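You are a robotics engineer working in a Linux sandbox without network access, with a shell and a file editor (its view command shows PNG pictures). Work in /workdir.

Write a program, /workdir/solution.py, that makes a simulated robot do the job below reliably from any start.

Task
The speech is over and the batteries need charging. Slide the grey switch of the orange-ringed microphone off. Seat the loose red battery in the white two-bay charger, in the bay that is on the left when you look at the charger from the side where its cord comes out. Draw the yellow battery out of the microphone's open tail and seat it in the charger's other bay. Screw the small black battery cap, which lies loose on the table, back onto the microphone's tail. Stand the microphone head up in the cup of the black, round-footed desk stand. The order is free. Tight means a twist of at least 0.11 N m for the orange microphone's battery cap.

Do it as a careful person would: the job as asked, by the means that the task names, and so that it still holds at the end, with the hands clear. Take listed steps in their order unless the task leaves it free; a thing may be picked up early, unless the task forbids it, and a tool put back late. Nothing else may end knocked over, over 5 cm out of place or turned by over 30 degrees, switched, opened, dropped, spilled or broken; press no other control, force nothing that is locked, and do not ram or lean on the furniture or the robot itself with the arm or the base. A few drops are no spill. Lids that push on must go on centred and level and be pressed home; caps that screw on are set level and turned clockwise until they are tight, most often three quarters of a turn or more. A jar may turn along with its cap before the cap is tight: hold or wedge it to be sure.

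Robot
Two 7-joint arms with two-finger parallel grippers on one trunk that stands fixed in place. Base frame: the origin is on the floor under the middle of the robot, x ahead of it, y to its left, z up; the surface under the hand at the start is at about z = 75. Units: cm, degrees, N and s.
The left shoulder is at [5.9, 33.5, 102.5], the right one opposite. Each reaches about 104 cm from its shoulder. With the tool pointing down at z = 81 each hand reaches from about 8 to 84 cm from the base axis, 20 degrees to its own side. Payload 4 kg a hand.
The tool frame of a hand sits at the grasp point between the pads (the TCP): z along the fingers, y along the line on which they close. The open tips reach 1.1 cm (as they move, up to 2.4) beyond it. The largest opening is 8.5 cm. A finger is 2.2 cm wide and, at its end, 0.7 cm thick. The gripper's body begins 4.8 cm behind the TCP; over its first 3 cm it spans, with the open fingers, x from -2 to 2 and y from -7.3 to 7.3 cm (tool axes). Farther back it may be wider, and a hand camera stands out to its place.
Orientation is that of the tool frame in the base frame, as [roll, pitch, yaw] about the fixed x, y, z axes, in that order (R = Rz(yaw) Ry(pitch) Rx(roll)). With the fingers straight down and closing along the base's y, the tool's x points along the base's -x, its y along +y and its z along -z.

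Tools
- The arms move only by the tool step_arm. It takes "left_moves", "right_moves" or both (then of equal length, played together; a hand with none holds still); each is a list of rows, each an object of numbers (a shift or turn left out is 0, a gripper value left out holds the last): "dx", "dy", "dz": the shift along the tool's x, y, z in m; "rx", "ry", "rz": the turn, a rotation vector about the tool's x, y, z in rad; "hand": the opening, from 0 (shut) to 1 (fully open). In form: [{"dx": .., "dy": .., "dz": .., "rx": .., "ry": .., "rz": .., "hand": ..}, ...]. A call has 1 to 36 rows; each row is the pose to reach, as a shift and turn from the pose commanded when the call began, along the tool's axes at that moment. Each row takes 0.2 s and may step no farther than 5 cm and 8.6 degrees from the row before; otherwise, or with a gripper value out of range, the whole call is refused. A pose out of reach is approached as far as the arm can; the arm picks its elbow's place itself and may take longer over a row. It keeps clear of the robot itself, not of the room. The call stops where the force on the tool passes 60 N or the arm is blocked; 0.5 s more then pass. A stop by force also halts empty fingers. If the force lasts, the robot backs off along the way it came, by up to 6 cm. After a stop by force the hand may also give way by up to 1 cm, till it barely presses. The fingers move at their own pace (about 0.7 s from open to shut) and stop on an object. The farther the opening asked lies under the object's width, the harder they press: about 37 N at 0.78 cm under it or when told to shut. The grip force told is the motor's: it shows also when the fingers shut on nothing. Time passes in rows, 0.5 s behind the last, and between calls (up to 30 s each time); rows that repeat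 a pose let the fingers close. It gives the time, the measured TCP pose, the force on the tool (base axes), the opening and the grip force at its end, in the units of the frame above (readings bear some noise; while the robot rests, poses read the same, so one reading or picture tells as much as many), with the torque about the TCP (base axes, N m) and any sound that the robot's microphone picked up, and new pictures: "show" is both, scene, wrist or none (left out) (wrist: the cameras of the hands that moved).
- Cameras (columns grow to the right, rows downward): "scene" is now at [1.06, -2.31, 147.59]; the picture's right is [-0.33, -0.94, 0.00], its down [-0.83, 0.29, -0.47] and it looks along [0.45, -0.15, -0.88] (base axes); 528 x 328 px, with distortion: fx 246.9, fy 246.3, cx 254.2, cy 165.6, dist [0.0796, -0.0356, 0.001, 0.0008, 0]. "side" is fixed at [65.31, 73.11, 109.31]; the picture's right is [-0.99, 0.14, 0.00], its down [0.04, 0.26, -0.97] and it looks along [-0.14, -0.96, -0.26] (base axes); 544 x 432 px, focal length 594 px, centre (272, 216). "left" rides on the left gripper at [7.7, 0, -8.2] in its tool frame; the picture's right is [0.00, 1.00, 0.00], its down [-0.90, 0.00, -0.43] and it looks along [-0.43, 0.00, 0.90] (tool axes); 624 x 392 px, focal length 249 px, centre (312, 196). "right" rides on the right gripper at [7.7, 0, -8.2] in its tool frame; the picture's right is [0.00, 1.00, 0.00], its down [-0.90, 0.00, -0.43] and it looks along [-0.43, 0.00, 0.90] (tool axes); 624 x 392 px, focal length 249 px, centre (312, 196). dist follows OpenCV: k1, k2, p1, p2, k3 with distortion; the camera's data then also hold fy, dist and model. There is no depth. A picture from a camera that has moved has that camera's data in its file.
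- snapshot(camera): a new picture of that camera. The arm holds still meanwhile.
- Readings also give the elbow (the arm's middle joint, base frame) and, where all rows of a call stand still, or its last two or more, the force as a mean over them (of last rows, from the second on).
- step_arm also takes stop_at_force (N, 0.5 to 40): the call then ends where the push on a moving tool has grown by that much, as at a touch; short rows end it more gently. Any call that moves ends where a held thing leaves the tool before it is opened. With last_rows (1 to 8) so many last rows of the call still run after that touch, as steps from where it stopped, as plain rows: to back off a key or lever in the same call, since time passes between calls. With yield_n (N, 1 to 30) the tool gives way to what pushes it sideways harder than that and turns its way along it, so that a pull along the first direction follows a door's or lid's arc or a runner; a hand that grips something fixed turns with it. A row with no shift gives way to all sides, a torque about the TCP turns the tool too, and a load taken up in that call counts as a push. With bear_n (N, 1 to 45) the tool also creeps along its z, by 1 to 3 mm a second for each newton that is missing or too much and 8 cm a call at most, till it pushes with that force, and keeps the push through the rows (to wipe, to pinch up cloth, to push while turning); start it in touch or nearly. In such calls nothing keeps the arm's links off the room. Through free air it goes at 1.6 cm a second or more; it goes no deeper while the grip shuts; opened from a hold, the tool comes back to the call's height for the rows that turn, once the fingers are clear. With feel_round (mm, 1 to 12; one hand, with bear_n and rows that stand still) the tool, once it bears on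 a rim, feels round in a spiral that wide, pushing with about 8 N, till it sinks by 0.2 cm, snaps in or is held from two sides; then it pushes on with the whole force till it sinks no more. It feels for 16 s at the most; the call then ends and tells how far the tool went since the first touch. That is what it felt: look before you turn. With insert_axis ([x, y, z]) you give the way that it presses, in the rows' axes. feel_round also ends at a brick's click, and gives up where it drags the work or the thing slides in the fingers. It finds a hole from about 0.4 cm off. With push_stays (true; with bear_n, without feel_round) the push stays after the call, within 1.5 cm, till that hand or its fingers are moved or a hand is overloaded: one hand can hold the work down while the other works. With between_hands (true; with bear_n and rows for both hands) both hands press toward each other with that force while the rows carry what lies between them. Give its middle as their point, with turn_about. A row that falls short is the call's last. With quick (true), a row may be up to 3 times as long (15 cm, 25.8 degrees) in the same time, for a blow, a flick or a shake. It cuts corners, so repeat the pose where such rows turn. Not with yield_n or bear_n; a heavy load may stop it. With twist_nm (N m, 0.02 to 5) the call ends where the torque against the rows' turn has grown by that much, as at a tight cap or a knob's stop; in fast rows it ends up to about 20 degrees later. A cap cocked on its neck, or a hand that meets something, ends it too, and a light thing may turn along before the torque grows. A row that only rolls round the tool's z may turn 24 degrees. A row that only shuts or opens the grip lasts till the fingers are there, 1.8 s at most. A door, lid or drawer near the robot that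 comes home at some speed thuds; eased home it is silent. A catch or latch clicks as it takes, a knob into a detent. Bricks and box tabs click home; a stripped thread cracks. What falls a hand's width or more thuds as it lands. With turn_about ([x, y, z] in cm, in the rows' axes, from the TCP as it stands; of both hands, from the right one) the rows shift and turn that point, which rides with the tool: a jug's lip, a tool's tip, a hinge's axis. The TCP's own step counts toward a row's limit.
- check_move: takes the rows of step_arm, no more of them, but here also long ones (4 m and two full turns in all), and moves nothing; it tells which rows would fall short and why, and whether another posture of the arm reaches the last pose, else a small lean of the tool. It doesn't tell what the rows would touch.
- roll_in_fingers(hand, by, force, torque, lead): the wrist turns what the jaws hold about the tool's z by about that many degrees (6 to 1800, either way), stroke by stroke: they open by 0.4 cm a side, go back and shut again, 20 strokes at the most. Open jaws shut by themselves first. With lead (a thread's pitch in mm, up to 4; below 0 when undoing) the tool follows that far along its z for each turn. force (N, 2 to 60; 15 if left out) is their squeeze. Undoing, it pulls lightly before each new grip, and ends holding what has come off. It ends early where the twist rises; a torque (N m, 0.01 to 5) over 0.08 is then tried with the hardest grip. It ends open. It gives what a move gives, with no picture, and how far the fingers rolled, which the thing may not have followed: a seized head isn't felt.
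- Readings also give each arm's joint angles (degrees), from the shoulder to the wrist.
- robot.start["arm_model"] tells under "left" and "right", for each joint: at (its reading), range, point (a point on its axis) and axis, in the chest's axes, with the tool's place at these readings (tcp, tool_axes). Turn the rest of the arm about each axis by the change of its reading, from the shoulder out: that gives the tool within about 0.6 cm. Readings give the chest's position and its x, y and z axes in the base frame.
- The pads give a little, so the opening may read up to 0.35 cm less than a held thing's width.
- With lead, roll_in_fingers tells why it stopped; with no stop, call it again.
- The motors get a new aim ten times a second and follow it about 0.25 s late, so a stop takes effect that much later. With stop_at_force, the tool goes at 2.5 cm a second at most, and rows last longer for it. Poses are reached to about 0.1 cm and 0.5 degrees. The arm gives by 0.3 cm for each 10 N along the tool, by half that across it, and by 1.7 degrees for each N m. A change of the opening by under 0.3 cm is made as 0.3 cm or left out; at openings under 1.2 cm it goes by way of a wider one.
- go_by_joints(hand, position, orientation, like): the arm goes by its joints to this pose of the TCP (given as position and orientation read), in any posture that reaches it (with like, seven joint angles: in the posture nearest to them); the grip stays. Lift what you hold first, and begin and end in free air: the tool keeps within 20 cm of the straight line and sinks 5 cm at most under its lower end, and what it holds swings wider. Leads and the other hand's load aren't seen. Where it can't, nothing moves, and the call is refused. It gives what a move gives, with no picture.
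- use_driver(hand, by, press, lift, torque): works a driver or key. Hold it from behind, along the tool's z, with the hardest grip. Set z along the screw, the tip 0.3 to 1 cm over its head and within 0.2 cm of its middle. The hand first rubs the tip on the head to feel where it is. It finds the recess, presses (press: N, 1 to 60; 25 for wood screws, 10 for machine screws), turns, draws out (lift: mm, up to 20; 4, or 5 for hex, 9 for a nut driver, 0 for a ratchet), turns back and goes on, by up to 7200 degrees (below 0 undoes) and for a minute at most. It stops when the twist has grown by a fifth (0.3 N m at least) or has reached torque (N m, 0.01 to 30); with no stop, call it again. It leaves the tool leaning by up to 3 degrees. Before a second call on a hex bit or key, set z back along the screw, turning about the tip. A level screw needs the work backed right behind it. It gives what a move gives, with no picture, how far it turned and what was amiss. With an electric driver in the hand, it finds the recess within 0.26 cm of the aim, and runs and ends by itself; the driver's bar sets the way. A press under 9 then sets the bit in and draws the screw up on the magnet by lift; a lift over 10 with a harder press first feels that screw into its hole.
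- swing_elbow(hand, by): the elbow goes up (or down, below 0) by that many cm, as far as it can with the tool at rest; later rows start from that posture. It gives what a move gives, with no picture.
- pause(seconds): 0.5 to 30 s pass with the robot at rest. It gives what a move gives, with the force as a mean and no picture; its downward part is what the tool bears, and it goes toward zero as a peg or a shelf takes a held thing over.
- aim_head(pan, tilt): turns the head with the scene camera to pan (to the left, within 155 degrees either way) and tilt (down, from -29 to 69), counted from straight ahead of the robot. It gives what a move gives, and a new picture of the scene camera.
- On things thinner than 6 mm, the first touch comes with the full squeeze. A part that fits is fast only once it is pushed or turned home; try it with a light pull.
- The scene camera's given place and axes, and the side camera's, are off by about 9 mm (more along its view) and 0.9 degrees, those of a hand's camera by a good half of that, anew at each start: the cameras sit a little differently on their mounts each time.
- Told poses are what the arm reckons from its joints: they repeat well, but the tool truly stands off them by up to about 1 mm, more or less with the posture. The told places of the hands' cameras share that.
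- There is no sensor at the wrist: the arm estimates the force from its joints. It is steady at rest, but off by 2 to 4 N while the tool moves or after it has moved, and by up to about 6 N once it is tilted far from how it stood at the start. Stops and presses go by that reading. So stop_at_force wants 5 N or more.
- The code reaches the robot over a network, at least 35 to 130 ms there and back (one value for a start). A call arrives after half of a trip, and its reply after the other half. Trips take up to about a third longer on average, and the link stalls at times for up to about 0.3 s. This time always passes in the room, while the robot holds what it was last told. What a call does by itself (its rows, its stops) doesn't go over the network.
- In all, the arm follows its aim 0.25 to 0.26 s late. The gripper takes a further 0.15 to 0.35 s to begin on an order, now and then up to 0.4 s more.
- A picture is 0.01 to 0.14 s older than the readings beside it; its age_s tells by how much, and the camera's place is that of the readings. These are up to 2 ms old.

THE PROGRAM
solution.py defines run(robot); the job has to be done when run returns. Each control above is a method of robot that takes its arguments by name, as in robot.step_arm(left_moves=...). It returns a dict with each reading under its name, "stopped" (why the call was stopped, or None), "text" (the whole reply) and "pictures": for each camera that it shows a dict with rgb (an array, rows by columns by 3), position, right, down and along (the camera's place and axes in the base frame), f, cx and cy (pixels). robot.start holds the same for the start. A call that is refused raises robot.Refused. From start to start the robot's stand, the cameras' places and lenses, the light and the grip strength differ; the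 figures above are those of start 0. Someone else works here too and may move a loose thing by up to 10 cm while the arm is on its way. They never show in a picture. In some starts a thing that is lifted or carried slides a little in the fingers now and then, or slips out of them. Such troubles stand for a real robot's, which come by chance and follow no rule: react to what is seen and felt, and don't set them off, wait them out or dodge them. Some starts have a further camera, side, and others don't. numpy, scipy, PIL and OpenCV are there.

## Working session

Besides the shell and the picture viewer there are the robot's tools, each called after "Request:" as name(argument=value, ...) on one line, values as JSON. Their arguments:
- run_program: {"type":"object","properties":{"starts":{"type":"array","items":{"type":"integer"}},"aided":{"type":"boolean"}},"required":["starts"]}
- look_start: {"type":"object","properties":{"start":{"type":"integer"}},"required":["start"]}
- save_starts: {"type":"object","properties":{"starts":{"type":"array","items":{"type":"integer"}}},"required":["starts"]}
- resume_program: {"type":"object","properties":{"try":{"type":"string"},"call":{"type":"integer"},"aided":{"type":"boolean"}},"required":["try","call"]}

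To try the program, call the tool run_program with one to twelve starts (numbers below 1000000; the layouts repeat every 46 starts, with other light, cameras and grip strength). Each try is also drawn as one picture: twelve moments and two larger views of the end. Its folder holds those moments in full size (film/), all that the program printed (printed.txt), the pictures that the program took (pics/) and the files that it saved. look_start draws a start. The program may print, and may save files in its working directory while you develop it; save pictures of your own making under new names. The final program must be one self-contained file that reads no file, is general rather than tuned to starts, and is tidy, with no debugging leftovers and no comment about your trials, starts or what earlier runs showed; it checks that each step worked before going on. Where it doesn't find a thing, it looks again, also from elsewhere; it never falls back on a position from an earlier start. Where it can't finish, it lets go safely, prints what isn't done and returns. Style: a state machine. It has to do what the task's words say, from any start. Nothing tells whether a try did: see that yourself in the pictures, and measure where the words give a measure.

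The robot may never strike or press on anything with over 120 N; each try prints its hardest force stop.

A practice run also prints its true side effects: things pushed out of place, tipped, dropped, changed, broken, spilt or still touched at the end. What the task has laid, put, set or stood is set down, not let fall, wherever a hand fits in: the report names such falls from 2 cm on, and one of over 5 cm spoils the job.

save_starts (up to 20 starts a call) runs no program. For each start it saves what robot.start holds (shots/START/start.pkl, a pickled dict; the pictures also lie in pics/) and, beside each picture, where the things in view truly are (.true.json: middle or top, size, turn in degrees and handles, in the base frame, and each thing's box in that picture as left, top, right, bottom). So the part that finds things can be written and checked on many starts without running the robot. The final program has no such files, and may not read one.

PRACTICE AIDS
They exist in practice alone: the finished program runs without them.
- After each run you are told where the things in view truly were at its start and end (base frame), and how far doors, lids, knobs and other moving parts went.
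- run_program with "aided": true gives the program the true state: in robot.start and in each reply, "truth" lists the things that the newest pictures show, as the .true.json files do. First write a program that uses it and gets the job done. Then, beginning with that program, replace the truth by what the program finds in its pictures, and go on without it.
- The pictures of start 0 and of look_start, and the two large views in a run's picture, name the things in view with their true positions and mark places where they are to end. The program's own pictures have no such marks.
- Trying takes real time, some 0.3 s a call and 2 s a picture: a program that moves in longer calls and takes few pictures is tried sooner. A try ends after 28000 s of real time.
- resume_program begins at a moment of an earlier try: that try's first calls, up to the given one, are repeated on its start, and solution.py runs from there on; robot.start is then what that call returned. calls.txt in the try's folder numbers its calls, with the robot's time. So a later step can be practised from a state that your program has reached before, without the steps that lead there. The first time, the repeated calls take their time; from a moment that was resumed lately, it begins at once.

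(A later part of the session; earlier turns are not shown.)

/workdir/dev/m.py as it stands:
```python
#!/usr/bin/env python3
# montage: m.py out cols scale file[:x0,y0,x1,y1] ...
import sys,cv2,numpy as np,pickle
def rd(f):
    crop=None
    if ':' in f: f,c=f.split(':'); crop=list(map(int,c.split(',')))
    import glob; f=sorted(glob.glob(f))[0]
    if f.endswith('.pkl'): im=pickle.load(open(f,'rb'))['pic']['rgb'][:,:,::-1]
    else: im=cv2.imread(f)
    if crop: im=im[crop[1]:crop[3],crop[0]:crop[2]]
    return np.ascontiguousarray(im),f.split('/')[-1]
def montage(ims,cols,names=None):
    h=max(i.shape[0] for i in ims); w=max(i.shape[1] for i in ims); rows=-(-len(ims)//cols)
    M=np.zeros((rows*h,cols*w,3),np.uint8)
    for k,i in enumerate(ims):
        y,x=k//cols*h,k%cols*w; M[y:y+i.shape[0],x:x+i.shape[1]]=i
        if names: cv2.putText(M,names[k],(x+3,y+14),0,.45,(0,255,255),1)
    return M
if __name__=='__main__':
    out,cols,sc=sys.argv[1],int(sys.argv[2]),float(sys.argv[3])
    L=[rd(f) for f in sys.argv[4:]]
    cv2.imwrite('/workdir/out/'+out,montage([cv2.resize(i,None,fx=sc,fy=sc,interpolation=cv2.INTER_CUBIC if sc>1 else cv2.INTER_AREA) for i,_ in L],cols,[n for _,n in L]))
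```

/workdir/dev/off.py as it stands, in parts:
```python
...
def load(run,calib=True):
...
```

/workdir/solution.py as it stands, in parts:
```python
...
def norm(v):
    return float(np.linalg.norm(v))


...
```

Request:
run_program(starts=[109,110,111,112,113,114])

```text
start 109: the program ran to its end; ended at 457 s after 234 calls; force stops 0; side effects: none; picture: runs/043_start109/film.png
truly, at the start (base frame, cm): orange microphone switch middle [70.0, -16.9, 79.3], slid to 1.0 (shut 0.0, open 1.0); rechargeable cell middle [65.4, 7.5, 75.7], turned -170.0 degrees; right charger bay top [53.0, 11.7, 76.8], turned 90.0 degrees; rechargeable cell middle [70.0, -7.0, 76.6], turned -90.0 degrees; left charger bay top [53.0, 6.3, 76.8], turned 90.0 degrees; orange-ringed microphone middle [70.0, -16.3, 77.1], turned -90.0 degrees; cup of the desk stand top [87.0, 15.0, 77.0], turned 180.0 degrees; reset key middle [51.0, -36.2, 80.8], slid to -0.0 (shut 0.0, open 0.2); start and stop key middle [51.0, -40.8, 80.8], slid to -0.0 (shut 0.0, open 0.2); timer plug middle [35.0, -15.0, 79.2], turned 180.0 degrees; timer cord middle [39.0, -24.9, 76.5]; timer power switch middle [55.9, -36.6, 77.5], slid to 0.0 (shut 0.0, open 1.2); charger cord middle [38.2, 11.3, 76.5]; cell charger middle [53.0, 9.0, 76.5], turned 90.0 degrees; charger plug middle [35.0, -5.0, 79.2], turned 180.0 degrees; speech timer middle [48.0, -46.0, 79.3], turned 90.0 degrees
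truly, at the end (base frame, cm): orange microphone switch middle [85.4, 13.6, 89.6], slid to -0.0 (shut 0.0, open 1.0); rechargeable cell middle [53.7, 11.5, 77.5], turned 91.0 degrees; right charger bay top [53.7, 11.7, 76.8], turned 90.0 degrees; rechargeable cell middle [53.8, 6.2, 77.5], turned 89.0 degrees; left charger bay top [53.7, 6.3, 76.8], turned 90.0 degrees; orange-ringed microphone middle [87.1, 14.9, 89.9], turned 38.0 degrees; cup of the desk stand top [87.0, 15.0, 77.0], turned 180.0 degrees; rubber stamp middle [71.0, 20.0, 78.8], turned -90.0 degrees; orange microphone's battery cap middle [87.1, 14.9, 78.8], turned -24.0 degrees; ink pad middle [69.6, 37.0, 75.7], turned 180.0 degrees; microphone desk stand middle [87.0, 15.0, 79.8], turned 180.0 degrees; ink pad lid middle [62.4, 37.0, 75.5], turned to 175.0 degrees (shut 0.0, open 175.0); applause cassette middle [58.2, 26.0, 75.6], turned -90.0 degrees; cell charger middle [53.7, 9.0, 76.5], turned 90.0 degrees; attendance card middle [71.0, 53.0, 75.0], turned 90.0 degrees; voting card middle [54.0, 40.0, 75.2], its own corners [[57.1, 35.9, 75.0], [56.5, 44.4, 75.0], [51.0, 44.0, 75.0], [51.6, 35.6, 75.0]], 100% lying open
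truly, parts that move: orange microphone switch slides from 0 (shut) to 10 (open) mm: 10 at the start, -0 to 10 on the way, -0 at the end; reset key slides from 0 (shut) to 2 (open) mm: -0 at the start, -0 to -0 on the way, -0 at the end; start and stop key slides from 0 (shut) to 2 (open) mm: -0 at the start, -0 to -0 on the way, -0 at the end; timer power switch slides from 0 (shut) to 12 (open) mm: 0 at the start, 0 to 0 on the way, 0 at the end; speech length dial turns from 0 (shut) to 180 (open) degrees: 0 at the start, 0 to 0 on the way, 0 at the end; ink pad lid turns from 0 (shut) to 175 (open) degrees: 175 at the start, 175 to 175 on the way, 175 at the end; ballot box lid turns from 0 (shut) to 105 (open) degrees: -0 at the start, -0 to -0 on the way, -0 at the end

start 110: the program ran to its end; ended at 467 s after 234 calls; force stops 0; side effects: none; picture: runs/043_start110/film.png
truly, at the start (base frame, cm): orange microphone switch middle [65.0, -11.9, 79.3], slid to 1.0 (shut 0.0, open 1.0); rechargeable cell middle [60.4, 12.5, 75.7], turned -170.0 degrees; right charger bay top [48.0, 16.7, 76.8], turned 90.0 degrees; rechargeable cell middle [65.0, -2.0, 76.6], turned -90.0 degrees; left charger bay top [48.0, 11.3, 76.8], turned 90.0 degrees; orange-ringed microphone middle [65.0, -11.2, 77.1], turned -90.0 degrees; cup of the desk stand top [82.0, 20.0, 77.0], turned 180.0 degrees; cell charger middle [48.0, 14.0, 76.5], turned 90.0 degrees; rubber stamp middle [66.0, 25.0, 78.8], turned -90.0 degrees; applause cassette middle [53.2, 31.0, 75.6], turned -90.0 degrees; charger cord middle [33.2, 16.4, 76.5]; reset key middle [46.0, -31.2, 80.8], slid to -0.0 (shut 0.0, open 0.2); timer plug middle [30.0, -10.0, 79.2],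 turned 180.0 degrees; start and stop key middle [46.0, -35.8, 80.8], slid to -0.0 (shut 0.0, open 0.2); timer cord middle [34.0, -19.9, 76.5]; charger plug middle [30.0, 0.0, 79.2], turned -180.0 degrees
truly, at the end (base frame, cm): orange microphone switch middle [82.0, 18.0, 89.6], slid to -0.0 (shut 0.0, open 1.0); rechargeable cell middle [48.7, 16.7, 77.5], turned 91.0 degrees; right charger bay top [48.7, 16.8, 76.8], turned 90.0 degrees; rechargeable cell middle [48.7, 11.3, 77.5], turned -91.0 degrees; left charger bay top [48.7, 11.4, 76.8], turned 90.0 degrees; orange-ringed microphone middle [82.0, 20.1, 89.8], turned 91.0 degrees; cup of the desk stand top [82.0, 20.0, 77.0], turned -180.0 degrees; rubber stamp middle [66.0, 25.0, 78.8], turned -90.0 degrees; orange microphone's battery cap middle [82.0, 20.1, 78.8], turned -17.0 degrees; ink pad middle [64.6, 42.0, 75.7], turned -180.0 degrees; microphone desk stand middle [82.0, 20.0, 79.8], turned -180.0 degrees; ink pad lid middle [57.4, 42.0, 75.5], turned to 175.0 degrees (shut 0.0, open 175.0); applause cassette middle [53.2, 31.0, 75.6], turned -90.0 degrees; cell charger middle [48.7, 14.1, 76.5], turned 90.0 degrees; voting card middle [49.0, 45.0, 75.2], its own corners [[52.0, 41.0, 75.0], [51.4, 49.4, 75.0], [46.0, 49.0, 75.0], [46.6, 40.6, 75.0]], 100% lying open; attendance card middle [66.0, 58.0, 75.0], turned 90.0 degrees
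truly, parts that move: orange microphone switch slides from 0 (shut) to 10 (open) mm: 10 at the start, -0 to 10 on the way, -0 at the end; reset key slides from 0 (shut) to 2 (open) mm: -0 at the start, -0 to -0 on the way, -0 at the end; start and stop key slides from 0 (shut) to 2 (open) mm: -0 at the start, -0 to -0 on the way, -0 at the end; speech length dial turns from 0 (shut) to 180 (open) degrees: 0 at the start, 0 to 0 on the way, 0 at the end; timer power switch slides from 0 (shut) to 12 (open) mm: 0 at the start, 0 to 0 on the way, 0 at the end; ballot box lid turns from 0 (shut) to 105 (open) degrees: -0 at the start, -0 to -0 on the way, -0 at the end; ink pad lid turns from 0 (shut) to 175 (open) degrees: 175 at the start, 175 to 175 on the way, 175 at the end

start 111: the program ran to its end; ended at 460 s after 238 calls; force stops 0; side effects: none; picture: runs/043_start111/film.png
truly, at the start (base frame, cm): orange microphone switch middle [65.0, -16.9, 79.3], slid to 1.0 (shut 0.0, open 1.0); rechargeable cell middle [60.4, 7.5, 75.7], turned -170.0 degrees; right charger bay top [48.0, 11.7, 76.8], turned 90.0 degrees; rechargeable cell middle [65.0, -7.0, 76.6], turned -90.0 degrees; left charger bay top [48.0, 6.3, 76.8], turned 90.0 degrees; orange-ringed microphone middle [65.0, -16.2, 77.1], turned -90.0 degrees; cup of the desk stand top [82.0, 15.0, 77.0], turned 180.0 degrees; timer plug middle [30.0, -15.0, 79.2], turned 180.0 degrees; charger plug middle [30.0, -5.0, 79.2], turned -180.0 degrees; reset key middle [46.0, -36.2, 80.8], slid to -0.0 (shut 0.0, open 0.2); timer cord middle [34.0, -24.9, 76.5]; start and stop key middle [46.0, -40.8, 80.8], slid to -0.0 (shut 0.0, open 0.2); timer power switch middle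 [50.9, -36.6, 77.5], slid to 0.0 (shut 0.0, open 1.2); charger cord middle [33.2, 11.4, 76.5]; speech timer middle [43.0, -46.0, 79.3], turned 90.0 degrees; cell charger middle [48.0, 9.0, 76.5], turned 90.0 degrees
truly, at the end (base frame, cm): orange microphone switch middle [80.3, 13.5, 89.6], slid to -0.0 (shut 0.0, open 1.0); rechargeable cell middle [48.7, 11.7, 77.5], turned 90.0 degrees; right charger bay top [48.6, 11.8, 76.8], turned 90.0 degrees; rechargeable cell middle [48.6, 6.3, 77.5], turned 89.0 degrees; left charger bay top [48.6, 6.4, 76.8], turned 90.0 degrees; orange-ringed microphone middle [82.0, 14.8, 89.8], turned 36.0 degrees; cup of the desk stand top [82.0, 15.0, 77.0], turned 180.0 degrees; rubber stamp middle [66.0, 20.0, 78.8], turned -90.0 degrees; orange microphone's battery cap middle [82.0, 14.8, 78.8], turned -26.0 degrees; microphone desk stand middle [82.0, 15.0, 79.7], turned 180.0 degrees; ink pad middle [64.6, 37.0, 75.7], turned -180.0 degrees; ink pad lid middle [57.4, 37.0, 75.5], turned to 175.0 degrees (shut 0.0, open 175.0); applause cassette middle [53.2, 26.0, 75.6], turned -90.0 degrees; cell charger middle [48.6, 9.1, 76.5], turned 90.0 degrees; attendance card middle [66.0, 53.0, 75.0], turned 90.0 degrees; voting card middle [49.0, 40.0, 75.2], its own corners [[52.0, 36.0, 75.0], [51.4, 44.4, 75.0], [46.0, 44.0, 75.0], [46.6, 35.6, 75.0]], 100% lying open
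truly, parts that move: orange microphone switch slides from 0 (shut) to 10 (open) mm: 10 at the start, -0 to 10 on the way, -0 at the end; reset key slides from 0 (shut) to 2 (open) mm: -0 at the start, -0 to -0 on the way, -0 at the end; start and stop key slides from 0 (shut) to 2 (open) mm: -0 at the start, -0 to -0 on the way, -0 at the end; timer power switch slides from 0 (shut) to 12 (open) mm: 0 at the start, 0 to 0 on the way, 0 at the end; speech length dial turns from 0 (shut) to 180 (open) degrees: 0 at the start, 0 to 0 on the way, 0 at the end; ink pad lid turns from 0 (shut) to 175 (open) degrees: 175 at the start, 175 to 175 on the way, 175 at the end; ballot box lid turns from 0 (shut) to 105 (open) degrees: -0 at the start, -0 to -0 on the way, -0 at the end

start 112: the program ran to its end; ended at 451 s after 233 calls; force stops 0; side effects: none; picture: runs/043_start112/film.png
truly, at the start (base frame, cm): orange microphone switch middle [60.0, -16.9, 79.3], slid to 1.0 (shut 0.0, open 1.0); rechargeable cell middle [55.4, 7.5, 75.7], turned -170.0 degrees; right charger bay top [43.0, 11.7, 76.8], turned 90.0 degrees; rechargeable cell middle [60.0, -7.0, 76.6], turned -90.0 degrees; left charger bay top [43.0, 6.3, 76.8], turned 90.0 degrees; orange-ringed microphone middle [60.0, -16.3, 77.1], turned -90.0 degrees; cup of the desk stand top [77.0, 15.0, 77.0], turned 180.0 degrees; cell charger middle [43.0, 9.0, 76.5], turned 90.0 degrees; timer plug middle [25.0, -15.0, 79.2], turned 180.0 degrees; reset key middle [41.0, -36.2, 80.8], slid to -0.0 (shut 0.0, open 0.2); applause cassette middle [48.2, 26.0, 75.6], turned -90.0 degrees; charger cord middle [28.2, 11.3, 76.5]; rubber stamp middle [61.0, 20.0, 78.8], turned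 -90.0 degrees; pen pot middle [27.0, 32.0, 79.9], turned 180.0 degrees; timer cord middle [29.0, -24.9, 76.5]; charger plug middle [25.0, -5.0, 79.2], turned 180.0 degrees
truly, at the end (base frame, cm): orange microphone switch middle [77.1, 12.9, 89.6], slid to -0.0 (shut 0.0, open 1.0); rechargeable cell middle [43.5, 11.6, 77.5], turned 90.0 degrees; right charger bay top [43.5, 11.7, 76.8], turned 90.0 degrees; rechargeable cell middle [43.5, 6.3, 77.5], turned -91.0 degrees; left charger bay top [43.4, 6.3, 76.8], turned 90.0 degrees; orange-ringed microphone middle [77.0, 15.0, 89.8], turned 91.0 degrees; cup of the desk stand top [77.0, 15.0, 77.0], turned 180.0 degrees; rubber stamp middle [61.0, 20.0, 78.8], turned -90.0 degrees; orange microphone's battery cap middle [77.0, 15.0, 78.8], turned -19.0 degrees; ink pad middle [59.6, 37.0, 75.7], turned 180.0 degrees; microphone desk stand middle [77.0, 15.0, 79.8], turned 180.0 degrees; ink pad lid middle [52.4, 37.0, 75.5], turned to 175.0 degrees (shut 0.0, open 175.0); applause cassette middle [48.2, 26.0, 75.6], turned -90.0 degrees; cell charger middle [43.4, 9.0, 76.5], turned 90.0 degrees; voting card middle [44.0, 40.0, 75.2], its own corners [[47.1, 35.9, 75.0], [46.5, 44.4, 75.0], [41.0, 44.0, 75.0], [41.6, 35.6, 75.0]], 100% lying open; attendance card middle [61.0, 53.0, 75.0], turned 90.0 degrees
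truly, parts that move: orange microphone switch slides from 0 (shut) to 10 (open) mm: 10 at the start, -0 to 10 on the way, -0 at the end; reset key slides from 0 (shut) to 2 (open) mm: -0 at the start, -0 to -0 on the way, -0 at the end; start and stop key slides from 0 (shut) to 2 (open) mm: -0 at the start, -0 to -0 on the way, -0 at the end; timer power switch slides from 0 (shut) to 12 (open) mm: 0 at the start, 0 to 0 on the way, 0 at the end; speech length dial turns from 0 (shut) to 180 (open) degrees: 0 at the start, 0 to 0 on the way, 0 at the end; ink pad lid turns from 0 (shut) to 175 (open) degrees: 175 at the start, 175 to 175 on the way, 175 at the end; ballot box lid turns from 0 (shut) to 105 (open) degrees: -0 at the start, -0 to -0 on the way, -0 at the end

start 113: the program ran to its end; ended at 478 s after 234 calls; force stops 0; side effects: none; picture: runs/043_start113/film.png
truly, at the start (base frame, cm): rechargeable cell middle [60.4, 2.5, 75.7], turned -170.0 degrees; right charger bay top [48.0, 6.7, 76.8], turned 90.0 degrees; rechargeable cell middle [65.0, -12.0, 76.6], turned -90.0 degrees; left charger bay top [48.0, 1.3, 76.8], turned 90.0 degrees; orange-ringed microphone middle [65.0, -21.3, 77.1], turned -90.0 degrees; cup of the desk stand top [82.0, 10.0, 77.0], turned 180.0 degrees; reset key middle [46.0, -41.2, 80.8], slid to -0.0 (shut 0.0, open 0.2); start and stop key middle [46.0, -45.8, 80.8], slid to -0.0 (shut 0.0, open 0.2); timer power switch middle [50.9, -41.6, 77.5], slid to 0.0 (shut 0.0, open 1.2); timer plug middle [30.0, -20.0, 79.2], turned 180.0 degrees; timer cord middle [34.0, -29.9, 76.5]; charger cord middle [33.2, 6.3, 76.5]; speech timer middle [43.0, -51.0, 79.3], turned 90.0 degrees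; charger plug middle [30.0, -10.0, 79.2], turned 180.0 degrees; cell charger middle [48.0, 4.0, 76.5], turned 90.0 degrees; pen pot middle [32.0, 27.0, 79.9], turned 180.0 degrees
truly, at the end (base frame, cm): orange microphone switch middle [80.2, 8.7, 89.6], slid to -0.0 (shut 0.0, open 1.0); rechargeable cell middle [48.7, 6.3, 77.5], turned 91.0 degrees; right charger bay top [48.7, 6.4, 76.8], turned 90.0 degrees; rechargeable cell middle [48.8, 1.2, 77.5], turned 90.0 degrees; left charger bay top [48.7, 1.0, 76.8], turned 90.0 degrees; orange-ringed microphone middle [82.0, 10.0, 89.8], turned 37.0 degrees; cup of the desk stand top [82.0, 10.0, 77.0], turned 180.0 degrees; rubber stamp middle [66.0, 15.0, 78.8], turned -90.0 degrees; orange microphone's battery cap middle [82.0, 10.0, 78.8], turned -26.0 degrees; microphone desk stand middle [82.0, 10.0, 79.8], turned 180.0 degrees; ink pad middle [64.6, 32.0, 75.7], turned 180.0 degrees; ink pad lid middle [57.4, 32.0, 75.5], turned to 175.0 degrees (shut 0.0, open 175.0); applause cassette middle [53.2, 21.0, 75.6], turned -90.0 degrees; cell charger middle [48.7, 3.7, 76.5], turned 90.0 degrees; attendance card middle [66.0, 48.0, 75.0], turned 90.0 degrees; voting card middle [49.0, 35.0, 75.2], its own corners [[52.0, 30.9, 75.0], [51.5, 39.4, 75.0], [46.0, 39.0, 75.0], [46.6, 30.6, 75.0]], 100% lying open
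truly, parts that move: reset key slides from 0 (shut) to 2 (open) mm: -0 at the start, -0 to -0 on the way, -0 at the end; start and stop key slides from 0 (shut) to 2 (open) mm: -0 at the start, -0 to -0 on the way, -0 at the end; timer power switch slides from 0 (shut) to 12 (open) mm: 0 at the start, 0 to 0 on the way, 0 at the end; speech length dial turns from 0 (shut) to 180 (open) degrees: 0 at the start, 0 to 0 on the way, 0 at the end; ink pad lid turns from 0 (shut) to 175 (open) degrees: 175 at the start, 175 to 175 on the way, 175 at the end; orange microphone switch slides from 0 (shut) to 10 (open) mm: 10 at the start, -0 to 10 on the way, -0 at the end; ballot box lid turns from 0 (shut) to 105 (open) degrees: -0 at the start, -0 to -0 on the way, -0 at the end

start 114: the program ran to its end; ended at 478 s after 240 calls; force stops 0; side effects: none; picture: runs/043_start114/film.png
truly, at the start (base frame, cm): orange microphone switch middle [70.0, -16.9, 79.3], slid to 1.0 (shut 0.0, open 1.0); rechargeable cell middle [65.4, 7.5, 75.7], turned -170.0 degrees; right charger bay top [53.0, 11.7, 76.8], turned 90.0 degrees; rechargeable cell middle [70.0, -7.0, 76.6], turned -90.0 degrees; left charger bay top [53.0, 6.3, 76.8], turned 90.0 degrees; orange-ringed microphone middle [70.0, -16.3, 77.1], turned -90.0 degrees; cup of the desk stand top [87.0, 15.0, 77.0], turned 180.0 degrees; cell charger middle [53.0, 9.0, 76.5], turned 90.0 degrees; applause cassette middle [58.2, 26.0, 75.6], turned -90.0 degrees; pen pot middle [37.0, 32.0, 79.9], turned 180.0 degrees; charger cord middle [38.2, 11.3, 76.5]; timer plug middle [35.0, -15.0, 79.2], turned 180.0 degrees; rubber stamp middle [71.0, 20.0, 78.8], turned -90.0 degrees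; charger plug middle [35.0, -5.0, 79.2], turned 180.0 degrees; timer cord middle [39.0, -24.9, 76.5]; ballot box lid middle [40.1, 50.0, 89.5], turned to -0.0 degrees (shut 0.0, open 105.0)
truly, at the end (base frame, cm): orange microphone switch middle [85.3, 13.6, 89.6], slid to -0.0 (shut 0.0, open 1.0); rechargeable cell middle [53.8, 11.6, 77.5], turned 91.0 degrees; right charger bay top [53.8, 11.7, 76.8], turned 90.0 degrees; rechargeable cell middle [53.9, 6.1, 77.5], turned 90.0 degrees; left charger bay top [53.8, 6.3, 76.8], turned 90.0 degrees; orange-ringed microphone middle [87.0, 15.0, 89.9], turned 39.0 degrees; cup of the desk stand top [87.0, 15.0, 77.0], turned 180.0 degrees; rubber stamp middle [71.0, 20.0, 78.8], turned -90.0 degrees; orange microphone's battery cap middle [87.0, 15.0, 78.8], turned -24.0 degrees; microphone desk stand middle [87.0, 15.0, 79.8], turned 180.0 degrees; ink pad middle [69.6, 37.0, 75.7], turned 180.0 degrees; ink pad lid middle [62.4, 37.0, 75.5], turned to 175.0 degrees (shut 0.0, open 175.0); applause cassette middle [58.2, 26.0, 75.6], turned -90.0 degrees; cell charger middle [53.8, 9.0, 76.5], turned 90.0 degrees; attendance card middle [71.0, 53.0, 75.0], turned 90.0 degrees; voting card middle [54.0, 40.0, 75.2], its own corners [[57.1, 35.9, 75.0], [56.5, 44.4, 75.0], [51.0, 44.0, 75.0], [51.6, 35.6, 75.0]], 100% lying open
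truly, parts that move: orange microphone switch slides from 0 (shut) to 10 (open) mm: 10 at the start, -0 to 10 on the way, -0 at the end; ballot box lid turns from 0 (shut) to 105 (open) degrees: -0 at the start, -0 to -0 on the way, -0 at the end; reset key slides from 0 (shut) to 2 (open) mm: -0 at the start, -0 to -0 on the way, -0 at the end; start and stop key slides from 0 (shut) to 2 (open) mm: -0 at the start, -0 to -0 on the way, -0 at the end; speech length dial turns from 0 (shut) to 180 (open) degrees: 0 at the start, 0 to 0 on the way, 0 at the end; ink pad lid turns from 0 (shut) to 175 (open) degrees: 175 at the start, 175 to 175 on the way, 175 at the end; timer power switch slides from 0 (shut) to 12 (open) mm: 0 at the start, 0 to 0 on the way, 0 at the end
```

```bash
cd /workdir/dev; cmp ../solution.py ../runs/043_start114/solution.py && echo same; cat ../runs/043_*/printed.txt; python3 - <<'E'
import glob,json,cv2,numpy as np
from m import montage
off={3:(5,-5),4:(10,0),0:(5,5),1:(5,0),2:(0,0)}
ims=[];names=[]
for d in sorted(glob.glob('/workdir/runs/04[23]_start*')):
    s=int(d[-3:]); c=np.array([43.5+off[s%5][0],9+off[s%5][1],77.3]); best=None
    calls=[l.split() for l in open(d+'/calls.txt')]
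    print(s,''.join({'st':'.','sn':'P','go':'G','ch':'c','ro':'R'}[l[3][:2]] for l in calls)[26:]) if s in (109,111,114) else None
    for f in sorted(glob.glob(d+'/pics/*.json')):
        if not f.endswith(('left.json','right.json')): continue
        j=json.load(open(f)); v=c-j['position']
        if 0<v@j['along'] and np.linalg.norm(v)<19: best=f,j
    f,j=best; im=cv2.imread(f.replace('.json','.png'))
    gx,gy=np.meshgrid(np.linspace(7,-7,200),np.linspace(7,-7,200),indexing='ij')
    v=np.stack([c[0]+gx,c[1]+gy,0*gx+c[2]],-1)-j['position']; z=v@j['along']
    ims.append(cv2.remap(im,(v@j['right']/z*j['f']+j['cx']).astype('f'),(v@j['down']/z*j['f']+j['cy']).astype('f'),cv2.INTER_CUBIC)); names.append(str(s))
cv2.imwrite('/workdir/out/a.png',montage(ims,6,names))
E
grep -h 'roll' ../runs/040_start24/log.txt ../runs/038_start101/log.txt | sed 's/.*q=\[[^]]*\]//' | cut -c1-330
```

```text
same
109 GGc.P...PGc.PP.....PP.G...Gc.P...c...P........c..P.....P.GGc.Pc.P...Gc.PP....c........Gc.P...c...P........c..P.....P.GGc.P...c......Gc.P...Gc.c....P......PP.PP.PP.......PP..R..PP..R..PP.Gc.Pc....PP.......PP..
111 GGc.P...PGc.PP.....PP.G...Gc.P...c...P........c..P.....P.GGc.Pc.P...Gc.PP....c........Gc.P...c...P........c..P.....P.GGc.P...c......Gc.P...Gc.c....P......PP.PP.PP......PP..R..PP..R..PP.Gc.Pc....PP.PP.........PP..
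114 GGc.P...PGc.PP.....PP.G...Gc.P...c...P......P........c..P.....P.GGc.Pc.P...Gc.PP....c........Gc.P...c...P........c..P.....P.GGc.P...c......Gc.P...Gc.c....P......PP.PP.PP......PP..R..PP..R..PP.Gc.Pc....PP.......PP..
 the twist at the wrist rose to the torque asked for fingers rolled: 202.0 strokes: 3 stopped: the twist at the wrist rose to the torque asked for
 the twist at the wrist rose to the torque asked for fingers rolled: 2.0 strokes: 2 stopped: the twist at the wrist rose to the torque asked for
 the twist at the wrist rose to the torque asked for fingers rolled: 202.0 strokes: 3 stopped: the twist at the wrist rose to the torque asked for
 the twist at the wrist rose to the torque asked for fingers rolled: 2.0 strokes: 2 stopped: the twist at the wrist rose to the torque asked for
```

View /workdir/out/a.png

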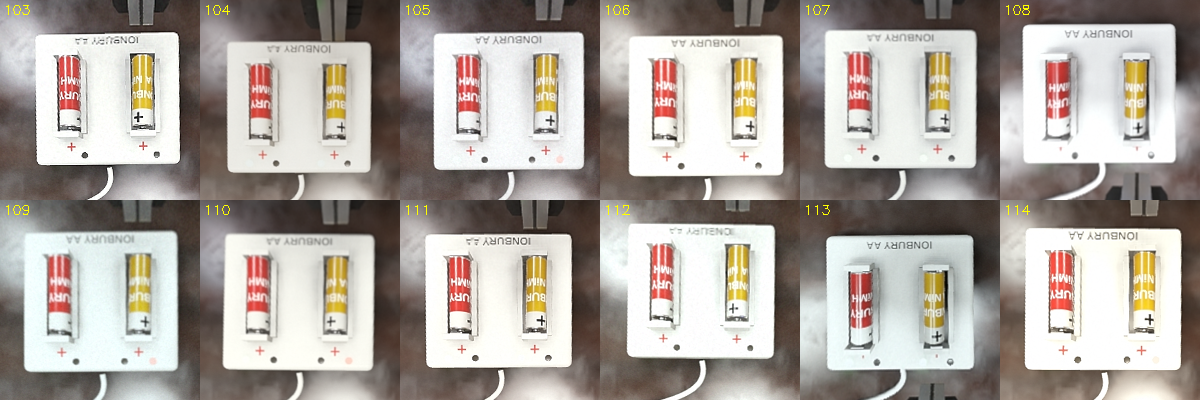

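```bash
cd /workdir; grep -n -i -E 'open\(|pickle|truth|json|import os|debug|todo|practice|earlier run' solution.py; grep -n 'print(' solution.py; grep -n '#' solution.py | grep -v '# ------'; head -18 solution.py; cmp solution.py runs/042_start103/solution.py && cmp solution.py runs/043_start114/solution.py && echo "identical to the tested file"; rm -f solution_backup_0816.py solution_v037.py solution_v042.py
```

```text
1399:                print(f"Setback in {state.name}: {setback}.")
1960:                print(f"The hands could not be cleared: {setback}.")
1963:                print(f"Not done: {goal.value}.")
"""Switch a microphone off, charge two batteries, screw the battery cap on and stand the microphone in its stand.

The hand cameras find each thing by fitting its outline to the pictures. The state machine at the end of the file
takes up one goal after the other, checks it, and looks at the table afresh whenever a step has not worked.
"""

from collections import Counter, namedtuple
from copy import copy
from enum import Enum, auto
from functools import cached_property
from itertools import combinations, product
from operator import itemgetter

import cv2
import numpy as np
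from scipy.ndimage import gaussian_filter1d
from scipy.optimize import least_squares
from scipy.spatial.transform import Rotation
identical to the tested file
```

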